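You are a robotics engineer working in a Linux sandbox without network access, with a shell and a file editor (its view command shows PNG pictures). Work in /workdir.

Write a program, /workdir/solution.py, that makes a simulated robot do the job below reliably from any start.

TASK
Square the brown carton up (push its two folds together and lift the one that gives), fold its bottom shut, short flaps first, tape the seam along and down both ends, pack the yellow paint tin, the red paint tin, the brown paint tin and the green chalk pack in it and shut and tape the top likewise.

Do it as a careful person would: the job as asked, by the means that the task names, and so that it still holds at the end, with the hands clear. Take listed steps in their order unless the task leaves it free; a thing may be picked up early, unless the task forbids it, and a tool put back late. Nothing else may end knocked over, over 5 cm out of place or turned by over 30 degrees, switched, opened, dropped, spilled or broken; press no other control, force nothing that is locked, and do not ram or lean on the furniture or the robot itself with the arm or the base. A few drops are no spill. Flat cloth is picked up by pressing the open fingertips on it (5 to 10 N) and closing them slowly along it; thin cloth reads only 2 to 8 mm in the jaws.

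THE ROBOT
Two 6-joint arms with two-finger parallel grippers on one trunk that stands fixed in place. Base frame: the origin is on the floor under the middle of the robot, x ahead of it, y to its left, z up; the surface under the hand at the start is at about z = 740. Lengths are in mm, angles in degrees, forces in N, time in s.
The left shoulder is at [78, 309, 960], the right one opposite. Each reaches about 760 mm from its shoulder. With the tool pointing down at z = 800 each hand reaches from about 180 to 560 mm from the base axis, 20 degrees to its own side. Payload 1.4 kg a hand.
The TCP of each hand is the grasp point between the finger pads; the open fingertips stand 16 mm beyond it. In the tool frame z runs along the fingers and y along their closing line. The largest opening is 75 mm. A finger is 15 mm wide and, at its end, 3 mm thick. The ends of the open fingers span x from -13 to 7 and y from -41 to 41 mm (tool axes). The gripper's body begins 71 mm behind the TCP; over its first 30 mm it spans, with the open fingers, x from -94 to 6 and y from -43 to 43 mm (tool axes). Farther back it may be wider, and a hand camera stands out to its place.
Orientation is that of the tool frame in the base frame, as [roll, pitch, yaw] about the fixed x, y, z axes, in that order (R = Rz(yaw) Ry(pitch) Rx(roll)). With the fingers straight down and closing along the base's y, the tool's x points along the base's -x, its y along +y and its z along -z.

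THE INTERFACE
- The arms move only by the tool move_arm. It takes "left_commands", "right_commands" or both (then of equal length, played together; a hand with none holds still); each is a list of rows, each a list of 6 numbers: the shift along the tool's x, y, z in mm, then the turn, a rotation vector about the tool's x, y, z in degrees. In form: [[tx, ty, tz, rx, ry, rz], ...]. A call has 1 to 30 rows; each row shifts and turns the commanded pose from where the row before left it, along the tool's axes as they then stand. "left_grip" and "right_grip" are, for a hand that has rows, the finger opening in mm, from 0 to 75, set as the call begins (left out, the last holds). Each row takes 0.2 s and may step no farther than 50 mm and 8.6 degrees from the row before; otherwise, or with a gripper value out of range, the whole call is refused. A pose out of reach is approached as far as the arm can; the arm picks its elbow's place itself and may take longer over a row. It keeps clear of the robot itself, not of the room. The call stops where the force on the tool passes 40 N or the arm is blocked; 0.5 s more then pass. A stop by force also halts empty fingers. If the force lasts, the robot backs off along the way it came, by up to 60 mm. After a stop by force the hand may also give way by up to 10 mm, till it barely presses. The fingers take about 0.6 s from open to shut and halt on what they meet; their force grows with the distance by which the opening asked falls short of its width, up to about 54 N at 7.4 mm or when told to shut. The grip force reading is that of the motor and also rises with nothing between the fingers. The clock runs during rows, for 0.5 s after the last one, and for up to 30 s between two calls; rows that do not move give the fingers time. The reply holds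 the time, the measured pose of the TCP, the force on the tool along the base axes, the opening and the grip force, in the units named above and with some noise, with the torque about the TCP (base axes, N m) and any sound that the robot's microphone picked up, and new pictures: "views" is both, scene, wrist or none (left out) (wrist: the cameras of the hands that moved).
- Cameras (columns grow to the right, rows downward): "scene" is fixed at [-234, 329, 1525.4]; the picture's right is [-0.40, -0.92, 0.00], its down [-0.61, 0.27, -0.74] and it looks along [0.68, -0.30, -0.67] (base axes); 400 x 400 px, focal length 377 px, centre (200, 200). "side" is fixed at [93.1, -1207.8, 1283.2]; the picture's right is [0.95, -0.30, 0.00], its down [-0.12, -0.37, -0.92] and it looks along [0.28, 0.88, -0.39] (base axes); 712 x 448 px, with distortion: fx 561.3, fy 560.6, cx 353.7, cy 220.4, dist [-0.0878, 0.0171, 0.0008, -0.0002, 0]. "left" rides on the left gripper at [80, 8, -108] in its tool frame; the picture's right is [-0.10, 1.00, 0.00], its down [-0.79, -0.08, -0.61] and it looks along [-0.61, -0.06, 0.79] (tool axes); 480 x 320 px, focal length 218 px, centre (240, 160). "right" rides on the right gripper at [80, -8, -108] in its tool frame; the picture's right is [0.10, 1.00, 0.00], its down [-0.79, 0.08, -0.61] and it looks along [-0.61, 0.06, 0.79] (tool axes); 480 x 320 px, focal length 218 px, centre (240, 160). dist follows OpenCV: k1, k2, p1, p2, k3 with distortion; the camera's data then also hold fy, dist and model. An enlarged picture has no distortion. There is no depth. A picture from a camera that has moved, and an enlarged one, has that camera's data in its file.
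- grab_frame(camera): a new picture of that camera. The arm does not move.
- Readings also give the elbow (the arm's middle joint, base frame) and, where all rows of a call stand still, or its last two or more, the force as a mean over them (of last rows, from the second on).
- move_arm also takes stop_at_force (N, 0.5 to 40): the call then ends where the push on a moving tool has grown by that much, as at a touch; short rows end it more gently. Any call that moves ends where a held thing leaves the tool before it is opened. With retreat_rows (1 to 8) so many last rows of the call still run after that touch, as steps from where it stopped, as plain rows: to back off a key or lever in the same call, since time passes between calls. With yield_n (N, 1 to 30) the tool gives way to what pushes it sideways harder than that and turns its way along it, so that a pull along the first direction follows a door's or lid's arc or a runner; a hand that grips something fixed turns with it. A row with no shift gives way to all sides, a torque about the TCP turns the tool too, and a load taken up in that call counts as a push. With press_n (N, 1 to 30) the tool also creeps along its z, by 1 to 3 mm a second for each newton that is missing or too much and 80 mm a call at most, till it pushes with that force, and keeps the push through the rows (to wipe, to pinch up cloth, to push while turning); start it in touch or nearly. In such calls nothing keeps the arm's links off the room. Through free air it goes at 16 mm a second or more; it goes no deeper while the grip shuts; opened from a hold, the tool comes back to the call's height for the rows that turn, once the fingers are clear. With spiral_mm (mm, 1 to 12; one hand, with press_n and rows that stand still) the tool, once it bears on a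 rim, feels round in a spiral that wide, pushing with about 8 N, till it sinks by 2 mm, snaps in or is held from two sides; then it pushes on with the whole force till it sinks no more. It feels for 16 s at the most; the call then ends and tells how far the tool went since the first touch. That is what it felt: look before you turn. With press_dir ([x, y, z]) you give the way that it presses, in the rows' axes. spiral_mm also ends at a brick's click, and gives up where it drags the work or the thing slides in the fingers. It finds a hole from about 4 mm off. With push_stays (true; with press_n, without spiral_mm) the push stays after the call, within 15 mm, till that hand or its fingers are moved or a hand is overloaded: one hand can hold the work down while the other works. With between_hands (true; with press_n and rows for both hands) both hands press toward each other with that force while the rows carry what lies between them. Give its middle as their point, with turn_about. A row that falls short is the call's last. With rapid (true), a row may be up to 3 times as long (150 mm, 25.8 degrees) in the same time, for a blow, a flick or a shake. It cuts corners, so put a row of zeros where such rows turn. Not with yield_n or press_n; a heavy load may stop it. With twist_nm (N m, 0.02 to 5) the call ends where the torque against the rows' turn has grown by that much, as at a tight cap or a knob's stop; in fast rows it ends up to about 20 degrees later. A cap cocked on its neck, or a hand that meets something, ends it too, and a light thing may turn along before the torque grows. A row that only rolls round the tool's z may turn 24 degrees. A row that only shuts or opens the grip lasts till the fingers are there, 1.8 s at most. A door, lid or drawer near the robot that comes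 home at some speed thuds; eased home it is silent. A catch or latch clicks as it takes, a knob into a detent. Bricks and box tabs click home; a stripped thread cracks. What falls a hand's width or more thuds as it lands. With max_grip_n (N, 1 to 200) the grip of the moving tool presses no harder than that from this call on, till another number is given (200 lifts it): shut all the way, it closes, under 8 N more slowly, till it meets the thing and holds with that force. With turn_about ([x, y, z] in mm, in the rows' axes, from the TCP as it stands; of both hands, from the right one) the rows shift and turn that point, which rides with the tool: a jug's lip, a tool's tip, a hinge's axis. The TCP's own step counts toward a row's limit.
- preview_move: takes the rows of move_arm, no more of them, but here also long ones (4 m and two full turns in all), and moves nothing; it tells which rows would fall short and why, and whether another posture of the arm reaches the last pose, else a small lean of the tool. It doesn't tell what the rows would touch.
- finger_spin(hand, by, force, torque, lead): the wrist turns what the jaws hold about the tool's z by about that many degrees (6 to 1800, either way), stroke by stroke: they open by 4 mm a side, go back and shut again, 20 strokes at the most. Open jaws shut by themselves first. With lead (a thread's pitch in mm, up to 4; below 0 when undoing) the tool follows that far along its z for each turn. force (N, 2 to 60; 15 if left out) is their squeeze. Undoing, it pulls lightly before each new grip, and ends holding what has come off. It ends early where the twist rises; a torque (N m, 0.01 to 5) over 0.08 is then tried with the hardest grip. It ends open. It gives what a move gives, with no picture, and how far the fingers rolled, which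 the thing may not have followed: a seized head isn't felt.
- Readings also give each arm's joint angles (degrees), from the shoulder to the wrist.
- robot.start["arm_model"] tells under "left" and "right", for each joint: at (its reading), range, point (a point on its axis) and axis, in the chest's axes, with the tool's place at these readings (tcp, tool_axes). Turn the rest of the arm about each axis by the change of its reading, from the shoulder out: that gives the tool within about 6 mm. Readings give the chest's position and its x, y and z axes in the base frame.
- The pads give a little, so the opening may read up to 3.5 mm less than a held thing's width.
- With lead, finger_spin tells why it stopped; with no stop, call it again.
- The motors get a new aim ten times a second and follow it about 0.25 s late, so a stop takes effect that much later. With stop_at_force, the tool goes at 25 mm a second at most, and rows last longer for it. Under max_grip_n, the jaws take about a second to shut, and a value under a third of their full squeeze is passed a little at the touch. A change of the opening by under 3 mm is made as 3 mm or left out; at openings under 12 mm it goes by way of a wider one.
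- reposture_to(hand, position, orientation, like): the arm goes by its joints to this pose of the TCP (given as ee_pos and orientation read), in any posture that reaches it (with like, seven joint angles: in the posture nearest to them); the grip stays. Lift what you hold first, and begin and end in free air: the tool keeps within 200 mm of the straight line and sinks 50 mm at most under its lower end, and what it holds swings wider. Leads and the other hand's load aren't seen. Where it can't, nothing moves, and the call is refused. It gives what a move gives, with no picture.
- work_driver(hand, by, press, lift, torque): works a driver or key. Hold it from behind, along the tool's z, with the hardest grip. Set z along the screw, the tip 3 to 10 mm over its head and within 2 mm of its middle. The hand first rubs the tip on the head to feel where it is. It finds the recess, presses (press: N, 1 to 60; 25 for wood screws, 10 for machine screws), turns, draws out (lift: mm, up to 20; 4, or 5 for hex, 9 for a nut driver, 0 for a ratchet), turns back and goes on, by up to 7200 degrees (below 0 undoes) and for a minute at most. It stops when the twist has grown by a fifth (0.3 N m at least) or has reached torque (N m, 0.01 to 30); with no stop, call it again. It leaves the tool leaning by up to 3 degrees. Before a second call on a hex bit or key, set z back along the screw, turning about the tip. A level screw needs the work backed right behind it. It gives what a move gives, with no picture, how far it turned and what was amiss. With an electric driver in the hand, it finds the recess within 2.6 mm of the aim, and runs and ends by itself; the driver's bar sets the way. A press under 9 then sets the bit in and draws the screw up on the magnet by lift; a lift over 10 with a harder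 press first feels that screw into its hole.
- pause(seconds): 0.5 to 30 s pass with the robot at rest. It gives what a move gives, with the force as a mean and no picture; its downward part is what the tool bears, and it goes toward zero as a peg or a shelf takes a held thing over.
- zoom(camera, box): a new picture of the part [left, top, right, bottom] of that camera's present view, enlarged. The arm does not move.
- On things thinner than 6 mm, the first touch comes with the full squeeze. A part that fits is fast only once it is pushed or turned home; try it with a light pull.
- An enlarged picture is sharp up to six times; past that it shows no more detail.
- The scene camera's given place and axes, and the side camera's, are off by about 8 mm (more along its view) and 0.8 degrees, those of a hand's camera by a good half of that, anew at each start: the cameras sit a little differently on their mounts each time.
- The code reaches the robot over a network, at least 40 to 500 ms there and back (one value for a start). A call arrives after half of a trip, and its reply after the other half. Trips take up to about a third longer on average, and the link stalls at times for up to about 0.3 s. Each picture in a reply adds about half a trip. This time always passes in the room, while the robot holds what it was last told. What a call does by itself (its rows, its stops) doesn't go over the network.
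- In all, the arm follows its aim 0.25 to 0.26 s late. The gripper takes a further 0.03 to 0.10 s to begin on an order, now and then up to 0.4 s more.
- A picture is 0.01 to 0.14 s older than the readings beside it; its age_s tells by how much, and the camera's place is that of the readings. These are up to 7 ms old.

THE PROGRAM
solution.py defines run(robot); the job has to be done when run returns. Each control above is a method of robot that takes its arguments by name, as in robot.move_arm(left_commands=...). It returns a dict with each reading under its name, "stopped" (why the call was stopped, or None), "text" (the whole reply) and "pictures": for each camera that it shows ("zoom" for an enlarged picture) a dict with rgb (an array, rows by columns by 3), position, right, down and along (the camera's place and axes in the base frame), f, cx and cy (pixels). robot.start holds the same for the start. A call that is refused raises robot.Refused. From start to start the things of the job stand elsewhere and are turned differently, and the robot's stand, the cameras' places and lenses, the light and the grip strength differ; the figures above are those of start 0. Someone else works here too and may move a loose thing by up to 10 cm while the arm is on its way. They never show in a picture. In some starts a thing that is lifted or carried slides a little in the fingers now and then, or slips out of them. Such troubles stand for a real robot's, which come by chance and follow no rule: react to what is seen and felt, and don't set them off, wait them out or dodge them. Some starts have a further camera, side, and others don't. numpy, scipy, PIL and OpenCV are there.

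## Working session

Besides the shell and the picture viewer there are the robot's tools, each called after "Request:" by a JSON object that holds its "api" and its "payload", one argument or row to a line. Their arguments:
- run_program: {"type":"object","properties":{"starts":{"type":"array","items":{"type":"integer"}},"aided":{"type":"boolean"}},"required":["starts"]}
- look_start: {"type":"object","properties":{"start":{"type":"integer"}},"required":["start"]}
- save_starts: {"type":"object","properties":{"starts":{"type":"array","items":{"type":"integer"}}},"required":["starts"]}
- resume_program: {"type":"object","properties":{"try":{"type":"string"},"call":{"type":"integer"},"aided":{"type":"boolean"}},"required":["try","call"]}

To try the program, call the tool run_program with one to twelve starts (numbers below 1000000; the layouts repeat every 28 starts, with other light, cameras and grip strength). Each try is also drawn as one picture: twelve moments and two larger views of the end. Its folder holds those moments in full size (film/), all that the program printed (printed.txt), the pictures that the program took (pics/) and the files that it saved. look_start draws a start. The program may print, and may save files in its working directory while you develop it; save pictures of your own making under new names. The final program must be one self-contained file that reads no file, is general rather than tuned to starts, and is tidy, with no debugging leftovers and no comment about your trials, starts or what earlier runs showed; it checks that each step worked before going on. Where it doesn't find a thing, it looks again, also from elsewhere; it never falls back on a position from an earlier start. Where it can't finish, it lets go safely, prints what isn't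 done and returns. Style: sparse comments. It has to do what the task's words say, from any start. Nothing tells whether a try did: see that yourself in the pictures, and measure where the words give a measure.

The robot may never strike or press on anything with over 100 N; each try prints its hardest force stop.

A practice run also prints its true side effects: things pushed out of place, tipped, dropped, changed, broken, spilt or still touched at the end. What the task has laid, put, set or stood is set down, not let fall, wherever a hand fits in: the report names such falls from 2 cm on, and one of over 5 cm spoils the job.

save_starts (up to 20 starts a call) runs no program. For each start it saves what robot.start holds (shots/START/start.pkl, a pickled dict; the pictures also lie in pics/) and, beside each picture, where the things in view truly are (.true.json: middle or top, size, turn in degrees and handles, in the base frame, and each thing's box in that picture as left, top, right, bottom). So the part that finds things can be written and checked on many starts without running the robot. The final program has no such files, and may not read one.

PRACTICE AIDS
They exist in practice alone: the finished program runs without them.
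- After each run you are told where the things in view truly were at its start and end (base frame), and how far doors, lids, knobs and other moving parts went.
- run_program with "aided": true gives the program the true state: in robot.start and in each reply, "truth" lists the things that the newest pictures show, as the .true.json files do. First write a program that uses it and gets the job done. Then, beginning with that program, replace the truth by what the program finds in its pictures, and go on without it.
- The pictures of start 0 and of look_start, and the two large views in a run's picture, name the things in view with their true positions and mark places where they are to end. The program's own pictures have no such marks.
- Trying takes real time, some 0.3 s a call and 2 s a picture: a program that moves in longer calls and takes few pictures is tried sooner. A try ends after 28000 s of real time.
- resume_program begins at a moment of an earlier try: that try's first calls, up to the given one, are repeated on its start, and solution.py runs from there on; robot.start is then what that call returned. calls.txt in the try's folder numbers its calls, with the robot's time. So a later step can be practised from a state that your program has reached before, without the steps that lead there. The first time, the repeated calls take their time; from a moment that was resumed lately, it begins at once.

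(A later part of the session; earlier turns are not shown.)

```bash
cd /workdir; cat src/50_steps.py src/60_run.py
```

```text
# ---------------------------------------------------------------- the job

# Where the carton best stands for each step (x, y, yaw), as far as the table and the things on it allow.
SQUARING_SPOT, SHORT_FLAPS_SPOT, LONG_FLAPS_SPOT = (440, -120, -90), (405, 0, -90), (480, -120, -85)
TAPING_SPOT, TURNING_SPOT, PACKING_SPOT = (460, -60, -28), (415, 0, -90), (400, 10, -42)


def sheared(lying, shear):
    """The lying carton opened to another angle over the wall that stays down."""
    return lying.at((*level(*lying.spot)(70 * (cos(shear) - cos(lying.shear)), 0, 0)[:2], lying.yaw), shear=shear)


class Roller:
    """Leads the tape gun's roller along the carton, learning where the surface is from how the arm gives."""

    def __init__(self, bench, rim):
        self.bench, self.rim, self.grip = bench, rim, bench.grips['right'][1]
        self.shift, self.pull, self.got, self.heard = np.zeros(3), 0.0, -TAPE_END, ''

    def pose(self, distance, lean, force, out=0):
        point, normal, run = track(distance)
        pose = rolling(self.rim, point + self.shift + normal * (out - force), lean, self.grip)
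        return pose.pushing(self.rim.R @ (self.pull * run - force * normal), self.grip.inverse()(ROLLER))

    def roll(self, distance, force, lean=None, left=None):
        """Returns how far the roller stays behind. Where it has sprung ahead, it is not led back over the tape."""
        distance = np.clip(self.got - 12, distance, TAPE_END)
        lean = gun_lean(distance) if lean is None else lean
        self.bench.move(left, self.pose(distance, lean, force), step=6, swing=3)
        self.heard += str(self.bench.reply.get('heard') or '')
        point = (self.rim.inverse() @ self.bench.right.pose @ self.grip.inverse())(ROLLER) - self.shift * (1, 0, 1)
        got = self.got = distance_on_track(point)
        on_track, normal, _ = track(got)
        above = (point - on_track) @ normal + force
        self.bench.report('roll', V(distance, lean, force), V(distance - got, above, point[1], self.pull), self.shift, self.bench.reply.get('heard', ''))  #DEV
        if not -80 < distance - got < 45 or abs(above) > 30:
            raise Trouble('the roller has left the carton')
        self.pull = np.clip(self.pull + 0.08 * (distance - got), -1, 4 if force > 3 else 1.2)
        self.shift = self.shift + normal * above * (force > 3) - V(0, 0.5 * point[1], 0)
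        return distance - got

    def round_edge(self, *distances):
        for distance in distances:
            behind = self.roll(distance, 1.5)
        for _ in range(6):
            if behind < 3:
                return
            self.shift += min(behind / 4, 5) * track(distances[-1])[1]
            behind = self.roll(distances[-1], 1.5)
        raise Trouble('the roller does not get round the edge')


class Job(Bench):
    def make_room(self):
        if 'unseen' in self.blocks:
            self.rest()
            self.survey()
        self.park_gun()
        self.clear_table()
        self.bring(self.squaring_room, SQUARING_SPOT)
        self.calibrate(self.glances(), self.carton.spot, 9)

    def park_gun(self):
        """Has the tape gun lie out of the way, turned so that it can be taken for taping."""
        def spot(x):
            return V(*place(V(*x[:2], 0), Rz(x[2]), TAPING.p).p[:2], x[2])

        def margins(spot):
            yield (self.on_table([spot])[0] - 30) / 3
            yield self.clearance(block_of('gun', spot), 'gun') / 2
            for grip in (TAPING, carrying('gun', 0, 25)):
                yield from self.reach('right', 'gun', spot, grip)

        x, margin = nearest(lambda x: margins(spot(x)), (340, -630, 50), (20, 30, 6), (7, 5, 3))
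        here = self.spots['gun'][:3]
        if np.hypot(*(here - spot(x))[:2]) > 70 or min(margins(here)) < min(2, margin - 3):
            self.shift_gun(spot(x))

    def return_gun(self):
        if self.gun_home:
            posture, grip = self.gun_home
            home = self.right.true(posture) @ grip.inverse()
            spot = V(*home.p[:2], atan(home.R[1, 0], home.R[0, 0]))
            self.shift_gun(spot)
            if np.hypot(*self.spots['gun'][:2] - spot[:2]) > 20 or abs(wrap(self.spots['gun'][2] - spot[2])) > 12:
                raise Trouble('the tape gun is not at its place')

    def squaring_room(self, carton):
        flat = sheared(carton, FLAT)
        yield self.room(left=(backing(flat, 0), SHUT), right=(at_fold(flat, 'right', 255, 0), SHUT))
        yield self.room(left=(backing(flat, 100), SHUT), right=(raising(flat, (100, 6), 100), SHUT))
        yield self.room(left=(at_fold(flat, 'left', -114, 70), SHUT), right=(at_fold(flat, 'right', 255, 70), SHUT)) + 3
        yield self.room(left=(at_fold(flat, 'left', -150, 50, lean=48), SHUT)) + 6
        yield self.room(right=(raising(flat, (100, 6), 157), SHUT))
        yield self.room(left=(standing_up(sheared(flat, 100), flat.spot, 0) @ Pose((0, 0, -55)), OPEN)) + 6

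    def square(self):
        if self.carton.shear < 55:
            self.push_folds(self.bring(self.squaring_room, SQUARING_SPOT))
            if self.look().shear < 55:
                raise Trouble('the carton does not stay open')

    def push_folds(self, carton):
        flat, first = sheared(carton, FLAT), carton.shear
        hinge = self.feel_for_fold(flat, first)

        def push(angles, share=1):
            """Returns how much farther apart the fingertips are than the folds should be."""
            self.move([backing(flat, a, share) for a in angles], [raising(flat, hinge, a, share) for a in angles], step=12)
            span = np.linalg.norm(self.left.pose(TIP) - self.right.pose(EDGE))
            self.report('span', angles[-1], span - np.hypot(193 + 140 * cos(angles[-1]), 140 * sin(angles[-1])))  #DEV
            return span - np.hypot(193 + 140 * cos(angles[-1]), 140 * sin(angles[-1]))

        self.expected = [sheared(flat, shear) for shear in (85, 50, 25)]
        if abs(push([first], 0.3)) > 16:
            raise Trouble('the fingers are not on the folds')
        way = np.linspace(first, first + 36, 10)
        if push(way) > 10:
            push(way[::-1])
            raise Trouble('the fold does not give')
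        push(np.arange(way[-1] + 4, 106, 4))
        self.move([at_fold(flat, 'left', -130, 10, lean=50), at_fold(flat, 'left', -150, 50, lean=48)])
        self.rest('left')
        self.move(right=[raising(flat, hinge, a) for a in range(109, 158, 4)], step=12)
        self.move(right=[raising(flat, hinge, a, max(0, (a - 100) / 57), max(0, 100 - a)) for a in range(150, 74, -5)])
        self.move(right=raising(flat, hinge, 75, 0, 65).moved(0, 0, 20))

    def feel_for_fold(self, flat, angle):
        """Sets the fingertips on the folds, the right one level with the crease: pushed above or below it, nothing gives."""
        def swung(z, by):
            return self.right.true(self.right.joints(at_fold(flat, 'right', 82 + 140 * cos(angle), z)) - (by, 0, 0, 0, 0, 0))

        self.travel('left', at_fold(flat, 'left', -114, 70), 0)
        self.travel('right', at_fold(flat, 'right', 255, 70), 0)
        self.move(at_fold(flat, 'left', -113, 12), at_fold(flat, 'right', 254, 12), step=15)
        self.settle(*SIDE, within=2)
        self.move(at_fold(flat, 'left', -108, 2, 0, 8), at_fold(flat, 'right', 254, 0, 0, 4), step=5)
        z = crease = self.right.pose(EDGE)[2] - TABLE + 3 + 140 * sin(angle)
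        for _ in range(8):
            self.move(right=[swung(z - 5, 5)] + [swung(z, by) for by in range(5, -1, -1)], step=7)
            miss = self.right.pose(EDGE)[2] - TABLE - crease
            self.report('fold', z, miss)  #DEV
            if abs(miss) < 1.4:
                return 82, z - 140 * sin(angle)
            self.move(right=swung(z, 5), step=10)
            z -= 0.6 * miss
        raise Trouble('the fingertip does not meet the crease')

    def short_flaps_room(self, carton):
        for side in SIDE:
            for angle, out in ((0, 55), (90, 0), (130, 0), (165, 0)):
                yield self.room(**{side: (on_short_flap(carton.rim, side, angle, out), SHUT),
                                   OTHER[side]: (steadying(carton, OTHER[side]), SHUT)})
            yield self.room(**{side: (steadying(carton, side) @ Pose((0, 0, -65)), OPEN)})

    def standing_room(self, carton):
        for share in (1, 0.7):
            yield self.room(left=(standing_up(self.carton, carton.spot, share), SHUT))
        yield from self.short_flaps_room(carton)

    def stand_up(self):
        if self.carton.roll == 0:
            return
        lying = replace(self.carton, upper=STRAIGHT, lower=STRAIGHT)
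        spot, _ = self.station(self.standing_room, SHORT_FLAPS_SPOT, roll=0)
        grip = pinch(lying, 1, -50, -45, -28)
        self.travel('left', grip.moved(0, 0, -22) @ Pose((0, 0, -55)), 70)
        self.move(left=grip.moved(0, 0, -22), step=12)
        self.move(left=[grip.moved(0, 0, -12)] * 4, left_grip=0)
        self.check_pinch('left')
        standing = lying.at(spot, roll=0)
        self.expected = [standing]
        self.move(left=[standing_up(lying, spot, share) for share in np.linspace(0, 1, 19)[1:]])
        self.move(left=[pinch(standing, 1, -50, -45, bend) for bend in (-7, 0)], step=8, swing=3)
        self.let_flap_go('left', 40, 60)
        if self.look().roll != 0:
            raise Trouble('the carton does not stand up')

    def fold(self, flap, angle, crease, room, spot):
        """Creases a flap so that it stays at about this angle."""
        if self.carton.upper[flap] < angle / 2:
            carton = self.bring(room, spot)
            self.expected = [replace(carton, upper=carton.upper[:flap] + (angle,) + carton.upper[flap + 1:])]
            crease(carton)
            if self.look().upper[flap] < angle / 2:
                raise Trouble('the flap does not stay folded')

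    def fold_short_flaps(self):
        for side in ('right', 'left'):
            self.fold(2 + SIDE[side], 74, partial(self.crease_short_flap, side), self.short_flaps_room, SHORT_FLAPS_SPOT)

    def crease_short_flap(self, side, carton):
        """Bends a short flap deep into the carton, so that it stays about level, while the other hand holds on."""
        s, arm, holder = -SIDE[side], self.arms[side], self.arms[OTHER[side]]
        self.pinch_flap(holder.side, steadying(carton, holder.side), 65, 60)
        held, first = holder.aim, holder.pose.p
        rim = square = carton.rim @ Pose(-s * V(70 * cos(carton.shear), 70 * sin(carton.shear) - 70, 0))
        self.travel(side, on_short_flap(rim, side, 0, 30 + max(0, 82 * cos(carton.shear))), 60)
        self.settle(side)
        angles, force = [-14, -14, -14], 2
        for _ in range(20):
            aim = min(angles[-1] + (14 if angles[-1] < 40 else 20), 168)
            normal = rim.R @ V(s * cos(aim), 0, sin(aim))
            self.move(**{side: on_short_flap(rim, side, aim, 0, force), side + '_grip': 60 * (max(angles) < 45),
                         holder.side: held.pushing(force * normal * (1, 1, 0), np.zeros(3))}, step=12)
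            rim = square.moved((holder.pose.p - first) * (1, 1, 0))
            lag = arm.pose(PAD) - arm.aim(PAD)
            point = rim.inverse()(arm.pose(PAD) - normal * (3.5 + 10 * abs(normal @ arm.aim.R[:, 0])))
            angles.append(wrap(atan(100 - s * point[0], point[2] + 3.5) - 90) + 90)
            force = np.clip(force + 0.2 * lag @ normal, 0, 12)
            self.probe(aim, angles[-1], force)  #DEV
            if angles[-1] > 152 or force > 11 and angles[-1] - angles[-3] < 3:
                break
        self.report('short', side, V(*angles[3:]), force)  #DEV
        way = [on_short_flap(rim, side, a) for a in (150, 135, 120, 100, 85) if a < angles[-1] or a == 85]
        self.move(**{side: way + [way[-1].moved(0, 0, 90)], holder.side: held}, step=15)
        self.let_flap_go(holder.side, 40, 70)
        if angles[-1] > 60:
            self.expected = [replace(self.expected[0], x=rim.p[0], y=rim.p[1], shear=np.clip(carton.shear, 87, 93))]

    def long_flaps_room(self, carton):
        for s in (1, -1):
            keeper = on_both_short_flaps(carton, s, -4), OPEN
            yield self.room(left=(bending(carton, s, 0) @ Pose((0, 0, -50)), SHUT), right=(on_both_short_flaps(carton, s, 90), OPEN))
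            yield self.room(left=(bending(carton, s, 40), SHUT), right=keeper)
            yield self.room(left=(bending(carton, s, 82), SHUT))

    def fold_long_flaps(self):
        for s in (1, -1):
            self.fold(1 + s, 40, partial(self.crease_long_flap, s), self.long_flaps_room, LONG_FLAPS_SPOT)

    def crease_long_flap(self, s, carton):
        """Rolls a long flap down over the short ones, which the right hand keeps down till it covers them."""
        covered = 44 if s > 0 else 32
        self.travel('right', on_both_short_flaps(carton, s, 85), 75)
        self.move(right=on_both_short_flaps(carton, s, 60), step=15)
        self.settle('right')
        self.move(right=[on_both_short_flaps(carton, s, 20), on_both_short_flaps(carton, s, -4, 4)], step=6)
        self.pinch_flap('left', pinch(carton, s, -86, -83), 50, 45)
        self.move(left=[bending(carton, s, a) for a in np.linspace(0, covered, 7)[1:]], step=10, swing=4)
        self.move(right=[on_both_short_flaps(carton, s, z) for z in (20, 90)], step=15)
        self.move(left=[bending(carton, s, a) for a in np.linspace(covered, 82, 7)[1:]], step=10, swing=4)
        self.check_pinch('left')
        self.note_carton(self.expected[0])
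        self.move(left=[bending(carton, s, a) for a in (70, 60, 50)] + [pinch(carton, s, -86, -83, 42)], step=10, swing=4)
        self.let_flap_go('left', 20, 50)

    def taping_room(self, carton):
        gun = np.vstack([hand_balls(20), balls_of('gun', TAPING)])
        first, second = (on_both_long_flaps(carton, 3), hand_balls(45)), (beside_seam(carton, 4), SHUT)
        for distance, lean, out in ((-TAPE_END, 0, 25), (-110, 0, 0), (-35, 0, 0), (82, 52, 0), (125, 58, 0), (TAPE_END, 58, 0),
                                    (TAPE_END, 40, 25), (TAPE_END, 28, 25)):
            point, normal, _ = track(distance)
            yield self.room('gun', left=first if distance < 0 else second, right=(rolling(carton.rim, point + out * normal, lean), gun))
        yield self.room(left=(on_both_long_flaps(carton, 80), OPEN))

    def tape(self):
        self.park_gun()
        carton = self.bring(self.taping_room, TAPING_SPOT)
        self.pick('right', 'gun', lambda: TAPING)
        self.run_tape(carton)
        self.rest('left')
        self.put('right', self.spots['gun'])
        carton = self.look()
        views = self.views + self.view('right', carton.rim(103, 0, -25), carton.yaw + 135, 200, 45)
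        self.rest()
        shown = list(tape_shown(views, carton.rim))
        self.report('tape', shown, carton, views=views)  #DEV
        if min(carton.upper) < 80 or any(share < 0.7 for share in shown if share is not None):
            raise Trouble('the tape does not lie along the seam and down both ends')

    def run_tape(self, carton):
        roller = Roller(self, carton.rim)
        self.travel('right', roller.pose(-TAPE_END, 0, 0, 29))
        self.settle('right')
        roller.grip = find_grip(self.snap('right'), roller.grip, (3, 1, 1, 10))
        self.grips['right'] = 'gun', roller.grip
        if min(slack(self.right.joints(roller.pose(d, gun_lean(d), 0))) for d in (-TAPE_END, -120, TAPE_END)) < -1:
            raise Trouble('the tape gun has slipped too far in the hand')
        self.travel('left', on_both_long_flaps(carton, 80), 75)
        self.settle('left')
        presses = [(42, 3, 75), (25, 9, 60), (12, 11, 45)] if min(carton.upper) < 80 else [(12, 0, 45)]
        for z, force, opening in presses + [(3, 12, 45)]:
            self.move(left=on_both_long_flaps(carton, z, force), left_grip=opening, step=5)
        self.move(right=roller.pose(-TAPE_END, 0, 0, 4), step=5)
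        self.settle('right')
        roller.roll(-TAPE_END, 7)
        roller.pull = 0.8
        for distance in (10, 20, 30, 38):
            roller.roll(distance - TAPE_END, 7)
        if 'rip' not in roller.heard:
            raise Trouble('the tape does not take hold')
        roller.round_edge(-130, -120, -110, -100, -88)
        for distance in (-88, -76, -63, -50, -35):
            roller.roll(distance, 7)
        away = on_both_long_flaps(carton, 20)
        self.move(left=[on_both_long_flaps(carton, 4), away, away.moved(carton.rim.R @ V(-100, 60, 50))])
        self.expected = [replace(carton, upper=CLOSED)]
        self.blocks['carton'] = self.expected[0].block
        self.travel('left', Pose((330, 330, 1000), hand(-30, 30)), 0)
        for distance in (-20, -5, 10, 25, 40, 55, 70, 82):
            roller.roll(distance, 7)
        self.travel('left', beside_seam(carton, 35))
        self.settle('left')
        self.move(left=[beside_seam(carton, 8), beside_seam(carton, 4, 18)], step=8)
        roller.roll(90, 7)
        roller.round_edge(95, 105, 115, 125, 137)
        roller.shift[2] = 0
        for distance in (137, 146, 155, 164, TAPE_END):
            roller.roll(distance, 6, left=beside_seam(carton, 4, 18, 4))
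        for lean in range(52, 27, -6):
            roller.roll(TAPE_END - 3, 5, lean)
            if lean < 45 and roller.heard.endswith('snap'):
                break
        roller.pull, lean = 0, min(lean, 40)
        self.move(beside_seam(carton, 4, 18), roller.pose(TAPE_END, lean, 0, 20), step=5)
        self.move([beside_seam(carton, 4), beside_seam(carton, 35)], roller.pose(TAPE_END, lean, 0, 25).moved(0, 0, 70), step=10)

    def tipping(self, carton, spot):
        """The hold and the frames that tip the carton away from the robot by a quarter turn."""
        way = between(carton, carton.at(spot, roll=carton.roll + 90), 7)
        hold = (54, 118, (-28, -12)) if carton.roll == 0 else (54, 30, (-22, -28))
        return hold, way, [carton.frame] + [c.frame.moved(0, 0, 15) for c in way] + [way[-1].frame]

    def turning_room(self, carton):
        for roll in range(int(carton.roll), 91, 90):
            hold, way, frames = self.tipping(replace(carton, roll=roll), carton.spot)
            for carton_, frame, out in zip(way[::3], frames[::4], (25, 0, 25)):
                yield self.footing(carton_) + 3
                for side in SIDE:
                    pose = astride(frame, side, *hold, out=out)
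                    yield self.room(**{side: (pose, SHUT)})

    def turn_over(self):
        while self.carton.roll < 180:
            carton = self.bring(self.turning_room, TURNING_SPOT)
            hold, way, frames = self.tipping(carton, self.station(self.turning_room, TURNING_SPOT)[0])
            self.expected = way[-1:]
            self.carry(frames, dict.fromkeys(SIDE, hold), 103.5, 10)
            if self.look().roll == carton.roll:
                raise Trouble('the carton does not turn over')
        self.note_carton(replace(self.carton, roll=0, upper=STRAIGHT, lower=CLOSED, shear=180 - self.carton.shear))

    def packing_room(self, carton):
        for name in GOODS:
            for inset, z in ((16, 225), (0, 150), (0, 35)):
                yield self.room(left=(in_slot(carton, name, inset, z), OPEN))

    def pack(self, name):
        if name not in self.blocks:
            if self.shows_inside(name):
                return self.rest()
            self.locate(name)
        self.set_in(name)
        if not self.shows_inside(name):
            raise Trouble(f'the {GOODS[name]} is not in the carton')
        self.look()

    def set_in(self, name):
        def choose():
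            grip, margin = self.packing_grip(name, self.spots[name])
            return grip if margin > 2 and not self.fallen[name] else None

        carton = self.bring(self.packing_room, PACKING_SPOT)
        for _ in range(4):
            if self.pick('left', name, choose):
                break
            self.park(name)
        else:
            raise Trouble(f'the {GOODS[name]} can not be taken for packing')
        floor = SIZES[name][2] + 5
        self.travel('left', in_slot(carton, name, 16, 225))
        self.move(left=[in_slot(carton, name, *at) for at in ((16, 185), (0, 150), (0, floor + 50))], step=15)
        self.settle('left')
        self.move(left=[in_slot(carton, name, 0, floor + z) for z in (16, 0)], step=6)
        self.report('packed', name, self.left.pose.p - self.left.aim.p, self.left.width)  #DEV
        self.empty('left')
        self.grip('left', self.left.width + 10)
        self.move(left=[in_slot(carton, name, *at) for at in ((0, 140), (11, 205))], step=20)

    def shows_inside(self, name):
        """Looks into the carton from above each slot in turn, till a thing's colour shows there."""
        spots = level(*self.carton.spot)(slab(range(-80, 81, 5), range(-50, 51, 5), [SIZES[name][2] + 7]))
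        for slot in sorted(SLOTS, key=lambda other: other != name):
            self.travel('left', in_slot(self.carton, slot, 16, 225), 75, rest=2)
            views = [self.snap('left')]
            shown = colour_at(views, name, spots[:, None] + drum(9, [0], 60))[0].mean(1).max()
            self.report('inside', name, self.carton, shown, views=views)  #DEV
            if shown > (0.65 if name == 'brown' else 0.3):
                return True
        return False

    def do(self, step):
        """Runs a step; after a mishap, lets go, looks and runs it again from where things stand."""
        for left in (3, 2, 1, 0):
            try:
                if left < 3 and self.carton:
                    self.look()
                return step()
            except Exception:
                self.report('TROUBLE', repr(sys.exc_info()[1]))  #DEV
                with suppress(Exception):
                    self.let_go()
                if not left:
                    raise

    def steps(self):
        return [('make room', self.make_room), ('square the carton up', self.square), ('stand it on its top', self.stand_up),
                ("fold the bottom's short flaps", self.fold_short_flaps), ("fold the bottom's long flaps", self.fold_long_flaps),
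                ('tape the bottom', self.tape), ('turn the carton over', self.turn_over),
                *[(f'pack the {GOODS[name]}', partial(self.pack, name)) for name in GOODS],
                ("fold the top's short flaps", self.fold_short_flaps), ("fold the top's long flaps", self.fold_long_flaps),
                ('tape the top', self.tape), ('put the tape gun back', self.return_gun)]


def run(robot):
    job = Job(robot)
    steps = job.steps()
    for i, (_, step) in enumerate(steps):
        try:
            job.do(step)
        except Exception as trouble:
            left = [name for name, _ in steps[i:]]
            if step != job.return_gun:
                with suppress(Exception):
                    job.do(job.return_gun)
                    left.pop()
            print(f'Stopped: {trouble}. Not done: {"; ".join(left)}.')
            return
    print('The carton is packed and taped shut.')
```

```bash
cd /workdir; grep -nE "station|TROUBLE|STOP|NEAR|== " runs/120_start56/log.txt | sed -n 1,200p | cut -c1-220 | tail -90; cat scratch/t21.py
```

```text
161:661 station packing_room [385  40 -36] 10.00 -36.16
167:680 station packing_room [385  40 -36] 10.00 10
173:700 station packing_room [385  40 -36] 10.00 10
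179:730 == 8 pack the red paint tin t1468 real 2407 cpu 54
180:730 station packing_room [385  40 -42] 9.86 10
186:762 == 9 pack the brown paint tin t1523 real 2499 cpu 55
187:762 station packing_room [385  40 -36] 10.00 10
193:794 == 10 pack the green chalk pack t1578 real 2596 cpu 55
194:794 station packing_room [385  40 -42] 9.86 10
200:826 == 11 fold the top's short flaps t1632 real 2689 cpu 56
201:826 station short_flaps_room [405  30 -96] 10.00 -283.61
207:845 station short_flaps_room [405   0 -96] 9.76 -85.35
213:864 station short_flaps_room [405  30 -96] 10.00 10
217:896 station short_flaps_room [405  30 -96] 10.00 10
221:928 == 12 fold the top's long flaps t1839 real 3102 cpu 60
222:928 station long_flaps_room [ 465 -270  -79] 8.23 -32.44
228:947 station long_flaps_room [ 465 -270  -79] 8.16 -35.46
234:966 station long_flaps_room [ 480 -270  -73] 7.12 6.99
239:993 station long_flaps_room [ 480 -270  -73] 7.39 6.98
244:1024 == 13 tape the top t2082 real 3524 cpu 69
245:1024 station taping_room [430 150 -16] -0.51 -512.69
251:1047 station taping_room [430 150 -16] -0.51 -39.41
257:1067 station taping_room [430 150 -16] -0.51 -1.78
285:1131   NEAR 7
286:1132   NEAR 6
287:1133   NEAR 6
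288:1134   NEAR 6
289:1135   NEAR 7
290:1136   NEAR 6
291:1137   NEAR 6
292:1138   NEAR -2
294:1139   NEAR -2
296:1140   NEAR -2
298:1141   NEAR -3
300:1142   NEAR -4
302:1143   NEAR -5
304:1144   NEAR -4
306:1145   NEAR -3
308:1146   NEAR -2
310:1147   NEAR -2
312:1148   NEAR -5
314:1149   NEAR -8
316:1149 TROUBLE Trouble('the roller has left the carton') tape run_tape round_edge roll
317:1150   NEAR -9
318:1151   NEAR -9
319:1152   NEAR -7
320:1153   NEAR -4
321:1154   NEAR 1
322:1155   NEAR -4
323:1156   NEAR 6
330:1178 station taping_room [430 150 -16] -0.51 -1.43
361:1245   NEAR 2
363:1246   NEAR 3
365:1247   NEAR 1
367:1248   NEAR 0
369:1249   NEAR -1
371:1250   NEAR -3
373:1251   NEAR -1
375:1252   NEAR 0
377:1253   NEAR 0
379:1254   NEAR 0
381:1255   NEAR -3
383:1255 TROUBLE Trouble('the roller has left the carton') tape run_tape round_edge roll
384:1256   NEAR -5
385:1257   NEAR -5
386:1258   NEAR -3
387:1259   NEAR 1
388:1260   NEAR 6
389:1261   NEAR 0
396:1284 station taping_room [430 150 -16] -0.51 -1.50
425:1354   NEAR 5
427:1355   NEAR 6
429:1356   NEAR 4
431:1357   NEAR 4
433:1358   NEAR 3
435:1359   NEAR 2
437:1360   NEAR 5
439:1361   NEAR 8
443:1364   NEAR 6
445:1365   NEAR 4
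447:1365 TROUBLE Trouble('the roller does not get round the edge') tape run_tape round_edge
448:1366   NEAR 2
449:1367   NEAR 2
450:1368   NEAR 4
451:1369   NEAR 8
452:1371   NEAR 4
457:1390 station taping_room [430 150 -16] -0.51 -4.56
463:1409 station taping_room [430 150 -16] -0.51 -0.85
496:1482   NEAR 6
518:1521 == 14 put the tape gun back t2982 real 5379 cpu 95
exec(open('/workdir/tools/data.py').read())
def job(run,k):
    n,state=Un(open(f'/workdir/runs/{run}/state_{k}.pkl','rb')).load()
    j=Job.__new__(Job); j.__dict__.update(state); j.report=lambda *a,**k:None; return j
def detail(j,carton):
    gun = np.vstack([hand_balls(20), balls_of('gun', TAPING)])
    first, second = (on_both_long_flaps(carton, 3), hand_balls(45)), (beside_seam(carton, 4), SHUT)
    print(carton.spot,'footing %.1f'%j.footing(carton))
    for distance, left,lean in ((-TAPE_END, first,None), (-110, first,None), (-35, first,None), (82, second,None), (125, second,None), (TAPE_END, second,None),(TAPE_END,second,28)):
        point, normal, _ = track(distance); out = 25 * (abs(distance) == TAPE_END)
        hands=dict(left=left, right=(rolling(carton.rim, point + out * normal, lean or gun_lean(distance)), gun)); sh=[]; s='  %5.0f'%distance
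        for side,(pose,shape) in hands.items():
            q=j.arms[side].joints(pose); sh.append(j.arms[side].balls(q,shape)); m=np.minimum(q-LIMITS[:,0],LIMITS[:,1]-q)
            g,n=min((b.gap(sh[-1])/2,n) for n,b in j.blocks.items() if n not in('carton','gun'))
            s+=f' | {side} j{m.argmin()} {m.min():.1f} {n} {g:.1f}'
        print(s,'| arms %.1f'%((gap_between(*sh)-5)/1.5))
if __name__=='__main__':
    j=job('115_start56',13); print(j.spots['leaflet'])
    for spot in ((445,-180,-34),(445,120,-16),(460,90,-16),(385,-120,-34),(400,-60,-28),(415,0,-28),(430,60,-22),(460,180,-10)):
        detail(j,j.carton.at(spot))
```

```bash
cd /workdir; cat dev/harness.py; for s in 56 62 70 71 72 74 75 76 77 78 79 80; do echo $s; grep -E "station taping_room" runs/120_start$s/log.txt | cut -c1-200; done
```

```text
import pickle, sys, types, time, traceback, os
np.set_printoptions(precision=1, suppress=True, linewidth=220)
def _register():
    m = sys.modules.get(__name__) or sys.modules.setdefault(__name__, types.ModuleType(__name__))
    for k in ('Pose', 'Block', 'Arm', 'Carton', 'View'): setattr(m, k, globals()[k])
class _Un(pickle.Unpickler):
    def find_class(s, mod, name): return globals()[name] if name in ('Pose', 'Block', 'Arm', 'Carton', 'View') else super().find_class(mod, name)
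class Counter:
    def __init__(s, robot, n=0): s._r = robot; s.n = n; s.start = robot.start; s.Refused = robot.Refused; s.truth = {}; s.fresh = set()
    def __getattr__(s, k):
        f = getattr(s._r, k)
        def g(**kw):
            r = f(**kw); s.n += 1; s.last = r
            for t in r.get('truth', []): n = t['name'].replace('brown carton ', ''); s.truth[n] = t; s.fresh.add(n)
            return r
        return g
def fmt(x):
    if isinstance(x, Carton): return f'[{x.x:.0f} {x.y:.0f} {x.yaw:.1f} r{x.roll:.0f} s{x.shear:.0f} U' + ','.join('%.0f' % a for a in x.upper) + ' L' + ','.join('%.0f' % a for a in x.lower) + ']'
    if isinstance(x, (float, np.floating)): return '%.2f' % x
    if isinstance(x, dict): return ' '.join(f'{k}{fmt(v)}' for k, v in x.items())
    if isinstance(x, (list, tuple)): return '(' + ' '.join(map(fmt, x)) + ')'
    return str(x)
class Dev(Job):
    gauge = Pose((0, 0, 0))
    def say(s, *a):
        with open('log.txt', 'a') as f: print(s.robot.n, *map(fmt, a), file=f)
    def snap(s, side):
        pic = s.robot.grab_frame(camera=side)['pictures'][side]; v = View(pic, s.arms[side]); v.n = s.robot.n; v.raw = pic['rgb']; return v
    def true_carton(s):
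        T, F = s.robot.truth, s.robot.fresh; g = lambda n: s.gauge(T[n]['centre']); o = []
        if {'back wall', 'brown carton'} <= F: o.append((g('back wall') + g('brown carton')) / 2)
        elif {'left wall', 'right wall'} <= F: o.append((g('left wall') + g('right wall')) / 2)
        if 'brown carton' in F: o += ['y%.1f' % (wrap(T['brown carton']['yaw'] + atan(s.gauge.R[1, 0], s.gauge.R[0, 0]) + 70, 180) - 70), 't%s' % T['brown carton'].get('tilt')]
        for n in ('right wall', 'left wall'):
            if n in F: o.append('s%.0f' % T[n]['now']); break
        return o + [''.join(w[0] for w in n.replace('back', 'k').split()[:2]) + '=%.0f' % T[n]['now'] for n in sorted(F) if 'flap' in n and 2.5 < abs(T[n]['now']) and abs(T[n]['now'] - 90) > 1.5]
    def probe(s, *a):
        if PROBE: s.robot.fresh = set(); s.robot.grab_frame(camera='scene'); s.say('   probe', *a, '|', *s.true_carton())
    def report(s, what, *a, views=None, **k):
        T = s.robot.truth; extra = []
        if what == 'calibrate' and 'back wall' in T:
            w = T['back wall']; yaw = atan(w['axis'][1], w['axis'][0]) + 90; yaw = a[0][2] + wrap(yaw - a[0][2], 180)
            true = level(*w['centre'][:2], atan(w['axis'][1], w['axis'][0]) + 90) @ Pose((-70, 0, 0))
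            s.gauge = level(*a[0]) @ level(*true.p[:2], yaw).inverse(); extra = ['true', true.p[:2], yaw]
        if what == 'calibrate': extra += [arm.offset for arm in s.arms.values()]
        if what == 'survey':
            for n, x in a[0].items():
                t = T.get(GOODS.get(n, {'gun': 'red tape gun', 'leaflet': 'carton leaflet'}.get(n)))
                if t: extra += [n, (x[:2] - s.gauge(V(*t['centre']) + (n == 'gun') * Rz(t['yaw']) @ V(36, 8.5, 0))[:2])]
            extra += ['table', s.table[:, 0].min(0), s.table[:, 0].max(0)]
        if what in ('close', 'fallen'):
            t = T.get(GOODS.get(a[0], 'red tape gun')); extra = []
            if t: extra += ['true', s.gauge(V(*t['centre']) + (a[0] == 'gun') * Rz(t['yaw']) @ V(36, 8.5, 0)), t['yaw'], t.get('tilt')]
        if what == 'TROUBLE': extra = [l.strip().split(', ')[-1][3:] for l in traceback.format_exc().split('\n') if 'File' in l][1:]
        if what == 'tape': extra = [tape_shown.contrast]; tape_shown.contrast = []
        if what == 'look': extra = ['| true'] + s.true_carton()
        if views is not None:
            _register(); s.robot.fresh = set()
            pickle.dump((what, a, k, [(v.arm.side, v.q, cv2.imencode('.png', v.raw)[1], v.f, v.centre) for v in views], s.arms, s.gauge, T), open('v_%04d_%s.pkl' % (s.robot.n, what), 'wb'))
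        s.say(what, *a, *extra)
    def send(s, commands, rest=0, **o):
        try: super().send(commands, rest, **o)
        finally:
            for h in commands:
                w = s.arms[h].__dict__.pop('worst', (99,))
                if w[0] < -0.5: s.say('  LIMIT', h, V(*w))
                a = s.arms[h]
                with open('trace.txt', 'a') as f: print(s.robot.n, h[0], 'tip', a.pose(TIP), 'err', a.pose(TIP) - a.aim(TIP), 'rot', rotvec(a.pose.R @ a.aim.R.T), 'F', a.aim.wrench[:3], a.force, 'w', a.width, file=f)
            g = gap_between(*[a.balls(a.q) for a in s.arms.values()])
            if g < 8: s.say('  NEAR', round(g))
            heard = s.reply.get('heard')
            if heard and 'rip' != str(heard): s.say('  heard', heard)
def run(robot):
    _register(); first = 0
    if RESUME:
        first = RESUME[1]; n, state = _Un(open(f'/workdir/runs/{RESUME[0]}/state_{first}.pkl', 'rb')).load()
        job = Dev.__new__(Dev); job.__dict__.update(state); job.robot = Counter(robot, n)
    else: job = Dev(Counter(robot))
    import builtins; globals()['print'] = lambda *a, **k: builtins.print(*a, **k) if k else job.say(*a)
    t0 = time.time()
    for i, (name, step) in enumerate(job.steps()):
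        if i < first: continue
        pickle.dump((job.robot.n, {k: v for k, v in job.__dict__.items() if k not in ('robot', 'reply')}), open(f'state_{i}.pkl', 'wb'))
        job.say('==', i, name, 't%.0f real %.0f cpu %.0f' % (getattr(job, 'reply', robot.start)['time_s'], time.time() - t0, time.process_time()))
        if i >= LAST: break
        try: job.do(step)
        except Exception as e:
            job.say('FAILED', [l.strip()[18:] for l in traceback.format_exc().split('\n') if 'File' in l][1:], repr(e)); builtins.print('FAILED', i, name, job.robot.n, repr(e)); return
    builtins.print('done', job.robot.n)
56
420 station taping_room [ 385 -150  -28] 10.00 -354.67
440 station taping_room [ 385 -150  -28] 10.00 8.72
460 station taping_room [ 385 -150  -28] 10.00 10
1024 station taping_room [430 150 -16] -0.51 -512.69
1047 station taping_room [430 150 -16] -0.51 -39.41
1067 station taping_room [430 150 -16] -0.51 -1.78
1178 station taping_room [430 150 -16] -0.51 -1.43
1284 station taping_room [430 150 -16] -0.51 -1.50
1390 station taping_room [430 150 -16] -0.51 -4.56
1409 station taping_room [430 150 -16] -0.51 -0.85
62
376 station taping_room [460 -60 -28] 10.00 -430.09
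395 station taping_room [460 -60 -28] 10.00 -36.81
418 station taping_room [460 -60 -28] 10.00 10
892 station taping_room [490 -60 -28] 10.00 -468.60
911 station taping_room [490 -60 -28] 10.00 -67.17
930 station taping_room [490 -60 -28] 10.00 10
70
397 station taping_room [460 -60 -28] 10.00 -455.45
415 station taping_room [460 -60 -28] 10.00 -39.66
433 station taping_room [460 -60 -28] 10.00 10
929 station taping_room [490 -60 -28] 10.00 -481.82
947 station taping_room [490 -60 -28] 10.00 -76.87
965 station taping_room [490 -60 -28] 10.00 10
71
408 station taping_room [460 -60 -28] 10.00 -430.37
427 station taping_room [460 -60 -28] 10.00 -14.42
446 station taping_room [460 -60 -28] 10.00 10
966 station taping_room [475 -30 -34] 9.84 -470.25
986 station taping_room [475 -30 -34] 9.84 -74.39
1005 station taping_room [475 -30 -34] 9.84 10
1071 station taping_room [475 -30 -34] 9.84 10
72
395 station taping_room [460 -60 -28] 10.00 -478.80
416 station taping_room [460 -60 -28] 10.00 -50.70
435 station taping_room [460 -60 -28] 10.00 10
969 station taping_room [490 -60 -28] 10.00 -442.37
989 station taping_room [490 -60 -28] 10.00 -66.82
1008 station taping_room [490 -60 -28] 10.00 10
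74
405 station taping_room [460 -60 -28] 10.00 -430.85
425 station taping_room [460 -60 -28] 10.00 -31.20
444 station taping_room [460 -60 -28] 10.00 10
952 station taping_room [475 -30 -34] 10.00 -475.51
975 station taping_room [475 -30 -34] 10.00 -67.96
995 station taping_room [475 -30 -34] 10.00 0.08
1015 station taping_room [475 -30 -34] 10.00 9.88
75
409 station taping_room [460 -60 -28] 10.00 -449.07
429 station taping_room [460 -60 -28] 10.00 -15.95
449 station taping_room [460 -60 -28] 10.00 10
965 station taping_room [490 -60 -28] 10.00 -444.99
984 station taping_room [490 -60 -28] 10.00 -72.16
1003 station taping_room [490 -60 -28] 10.00 10
76
430 station taping_room [460 -60 -28] 10.00 -446.55
450 station taping_room [460 -60 -28] 10.00 -14.21
470 station taping_room [460 -60 -28] 10.00 10
930 station taping_room [475 -30 -34] 10.00 -487.57
948 station taping_room [475 -30 -34] 10.00 -75.85
966 station taping_room [475 -30 -34] 10.00 10
77
476 station taping_room [460 -60 -28] 10.00 -423.29
495 station taping_room [460 -60 -28] 10.00 -24.97
513 station taping_room [460 -60 -28] 10.00 10
1022 station taping_room [475 -30 -34] 10.00 -495.09
1041 station taping_room [475 -30 -34] 10.00 -34.27
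1060 station taping_room [475 -30 -34] 10.00 10
78
414 station taping_room [460 -60 -28] 10.00 -420.44
432 station taping_room [460 -60 -28] 10.00 -24.87
451 station taping_room [460 -60 -28] 10.00 10
915 station taping_room [475 -30 -34] 10.00 -512.06
934 station taping_room [475 -30 -34] 10.00 -80.27
953 station taping_room [475 -30 -34] 10.00 10
79
409 station taping_room [460 -60 -28] 10.00 -441.86
428 station taping_room [460 -60 -28] 10.00 -32.63
447 station taping_room [460 -60 -28] 10.00 10
953 station taping_room [475 -30 -34] 10.00 -484.30
972 station taping_room [475 -30 -34] 10.00 -79.63
991 station taping_room [475 -30 -34] 10.00 10
80
422 station taping_room [460 -60 -28] 10.00 -457.40
440 station taping_room [460 -60 -28] 10.00 -45.85
461 station taping_room [460 -60 -28] 10.00 10
964 station taping_room [490 -60 -28] 10.00 -491.35
984 station taping_room [490 -60 -28] 10.00 -99.93
1004 station taping_room [490 -60 -28] 10.00 10
```

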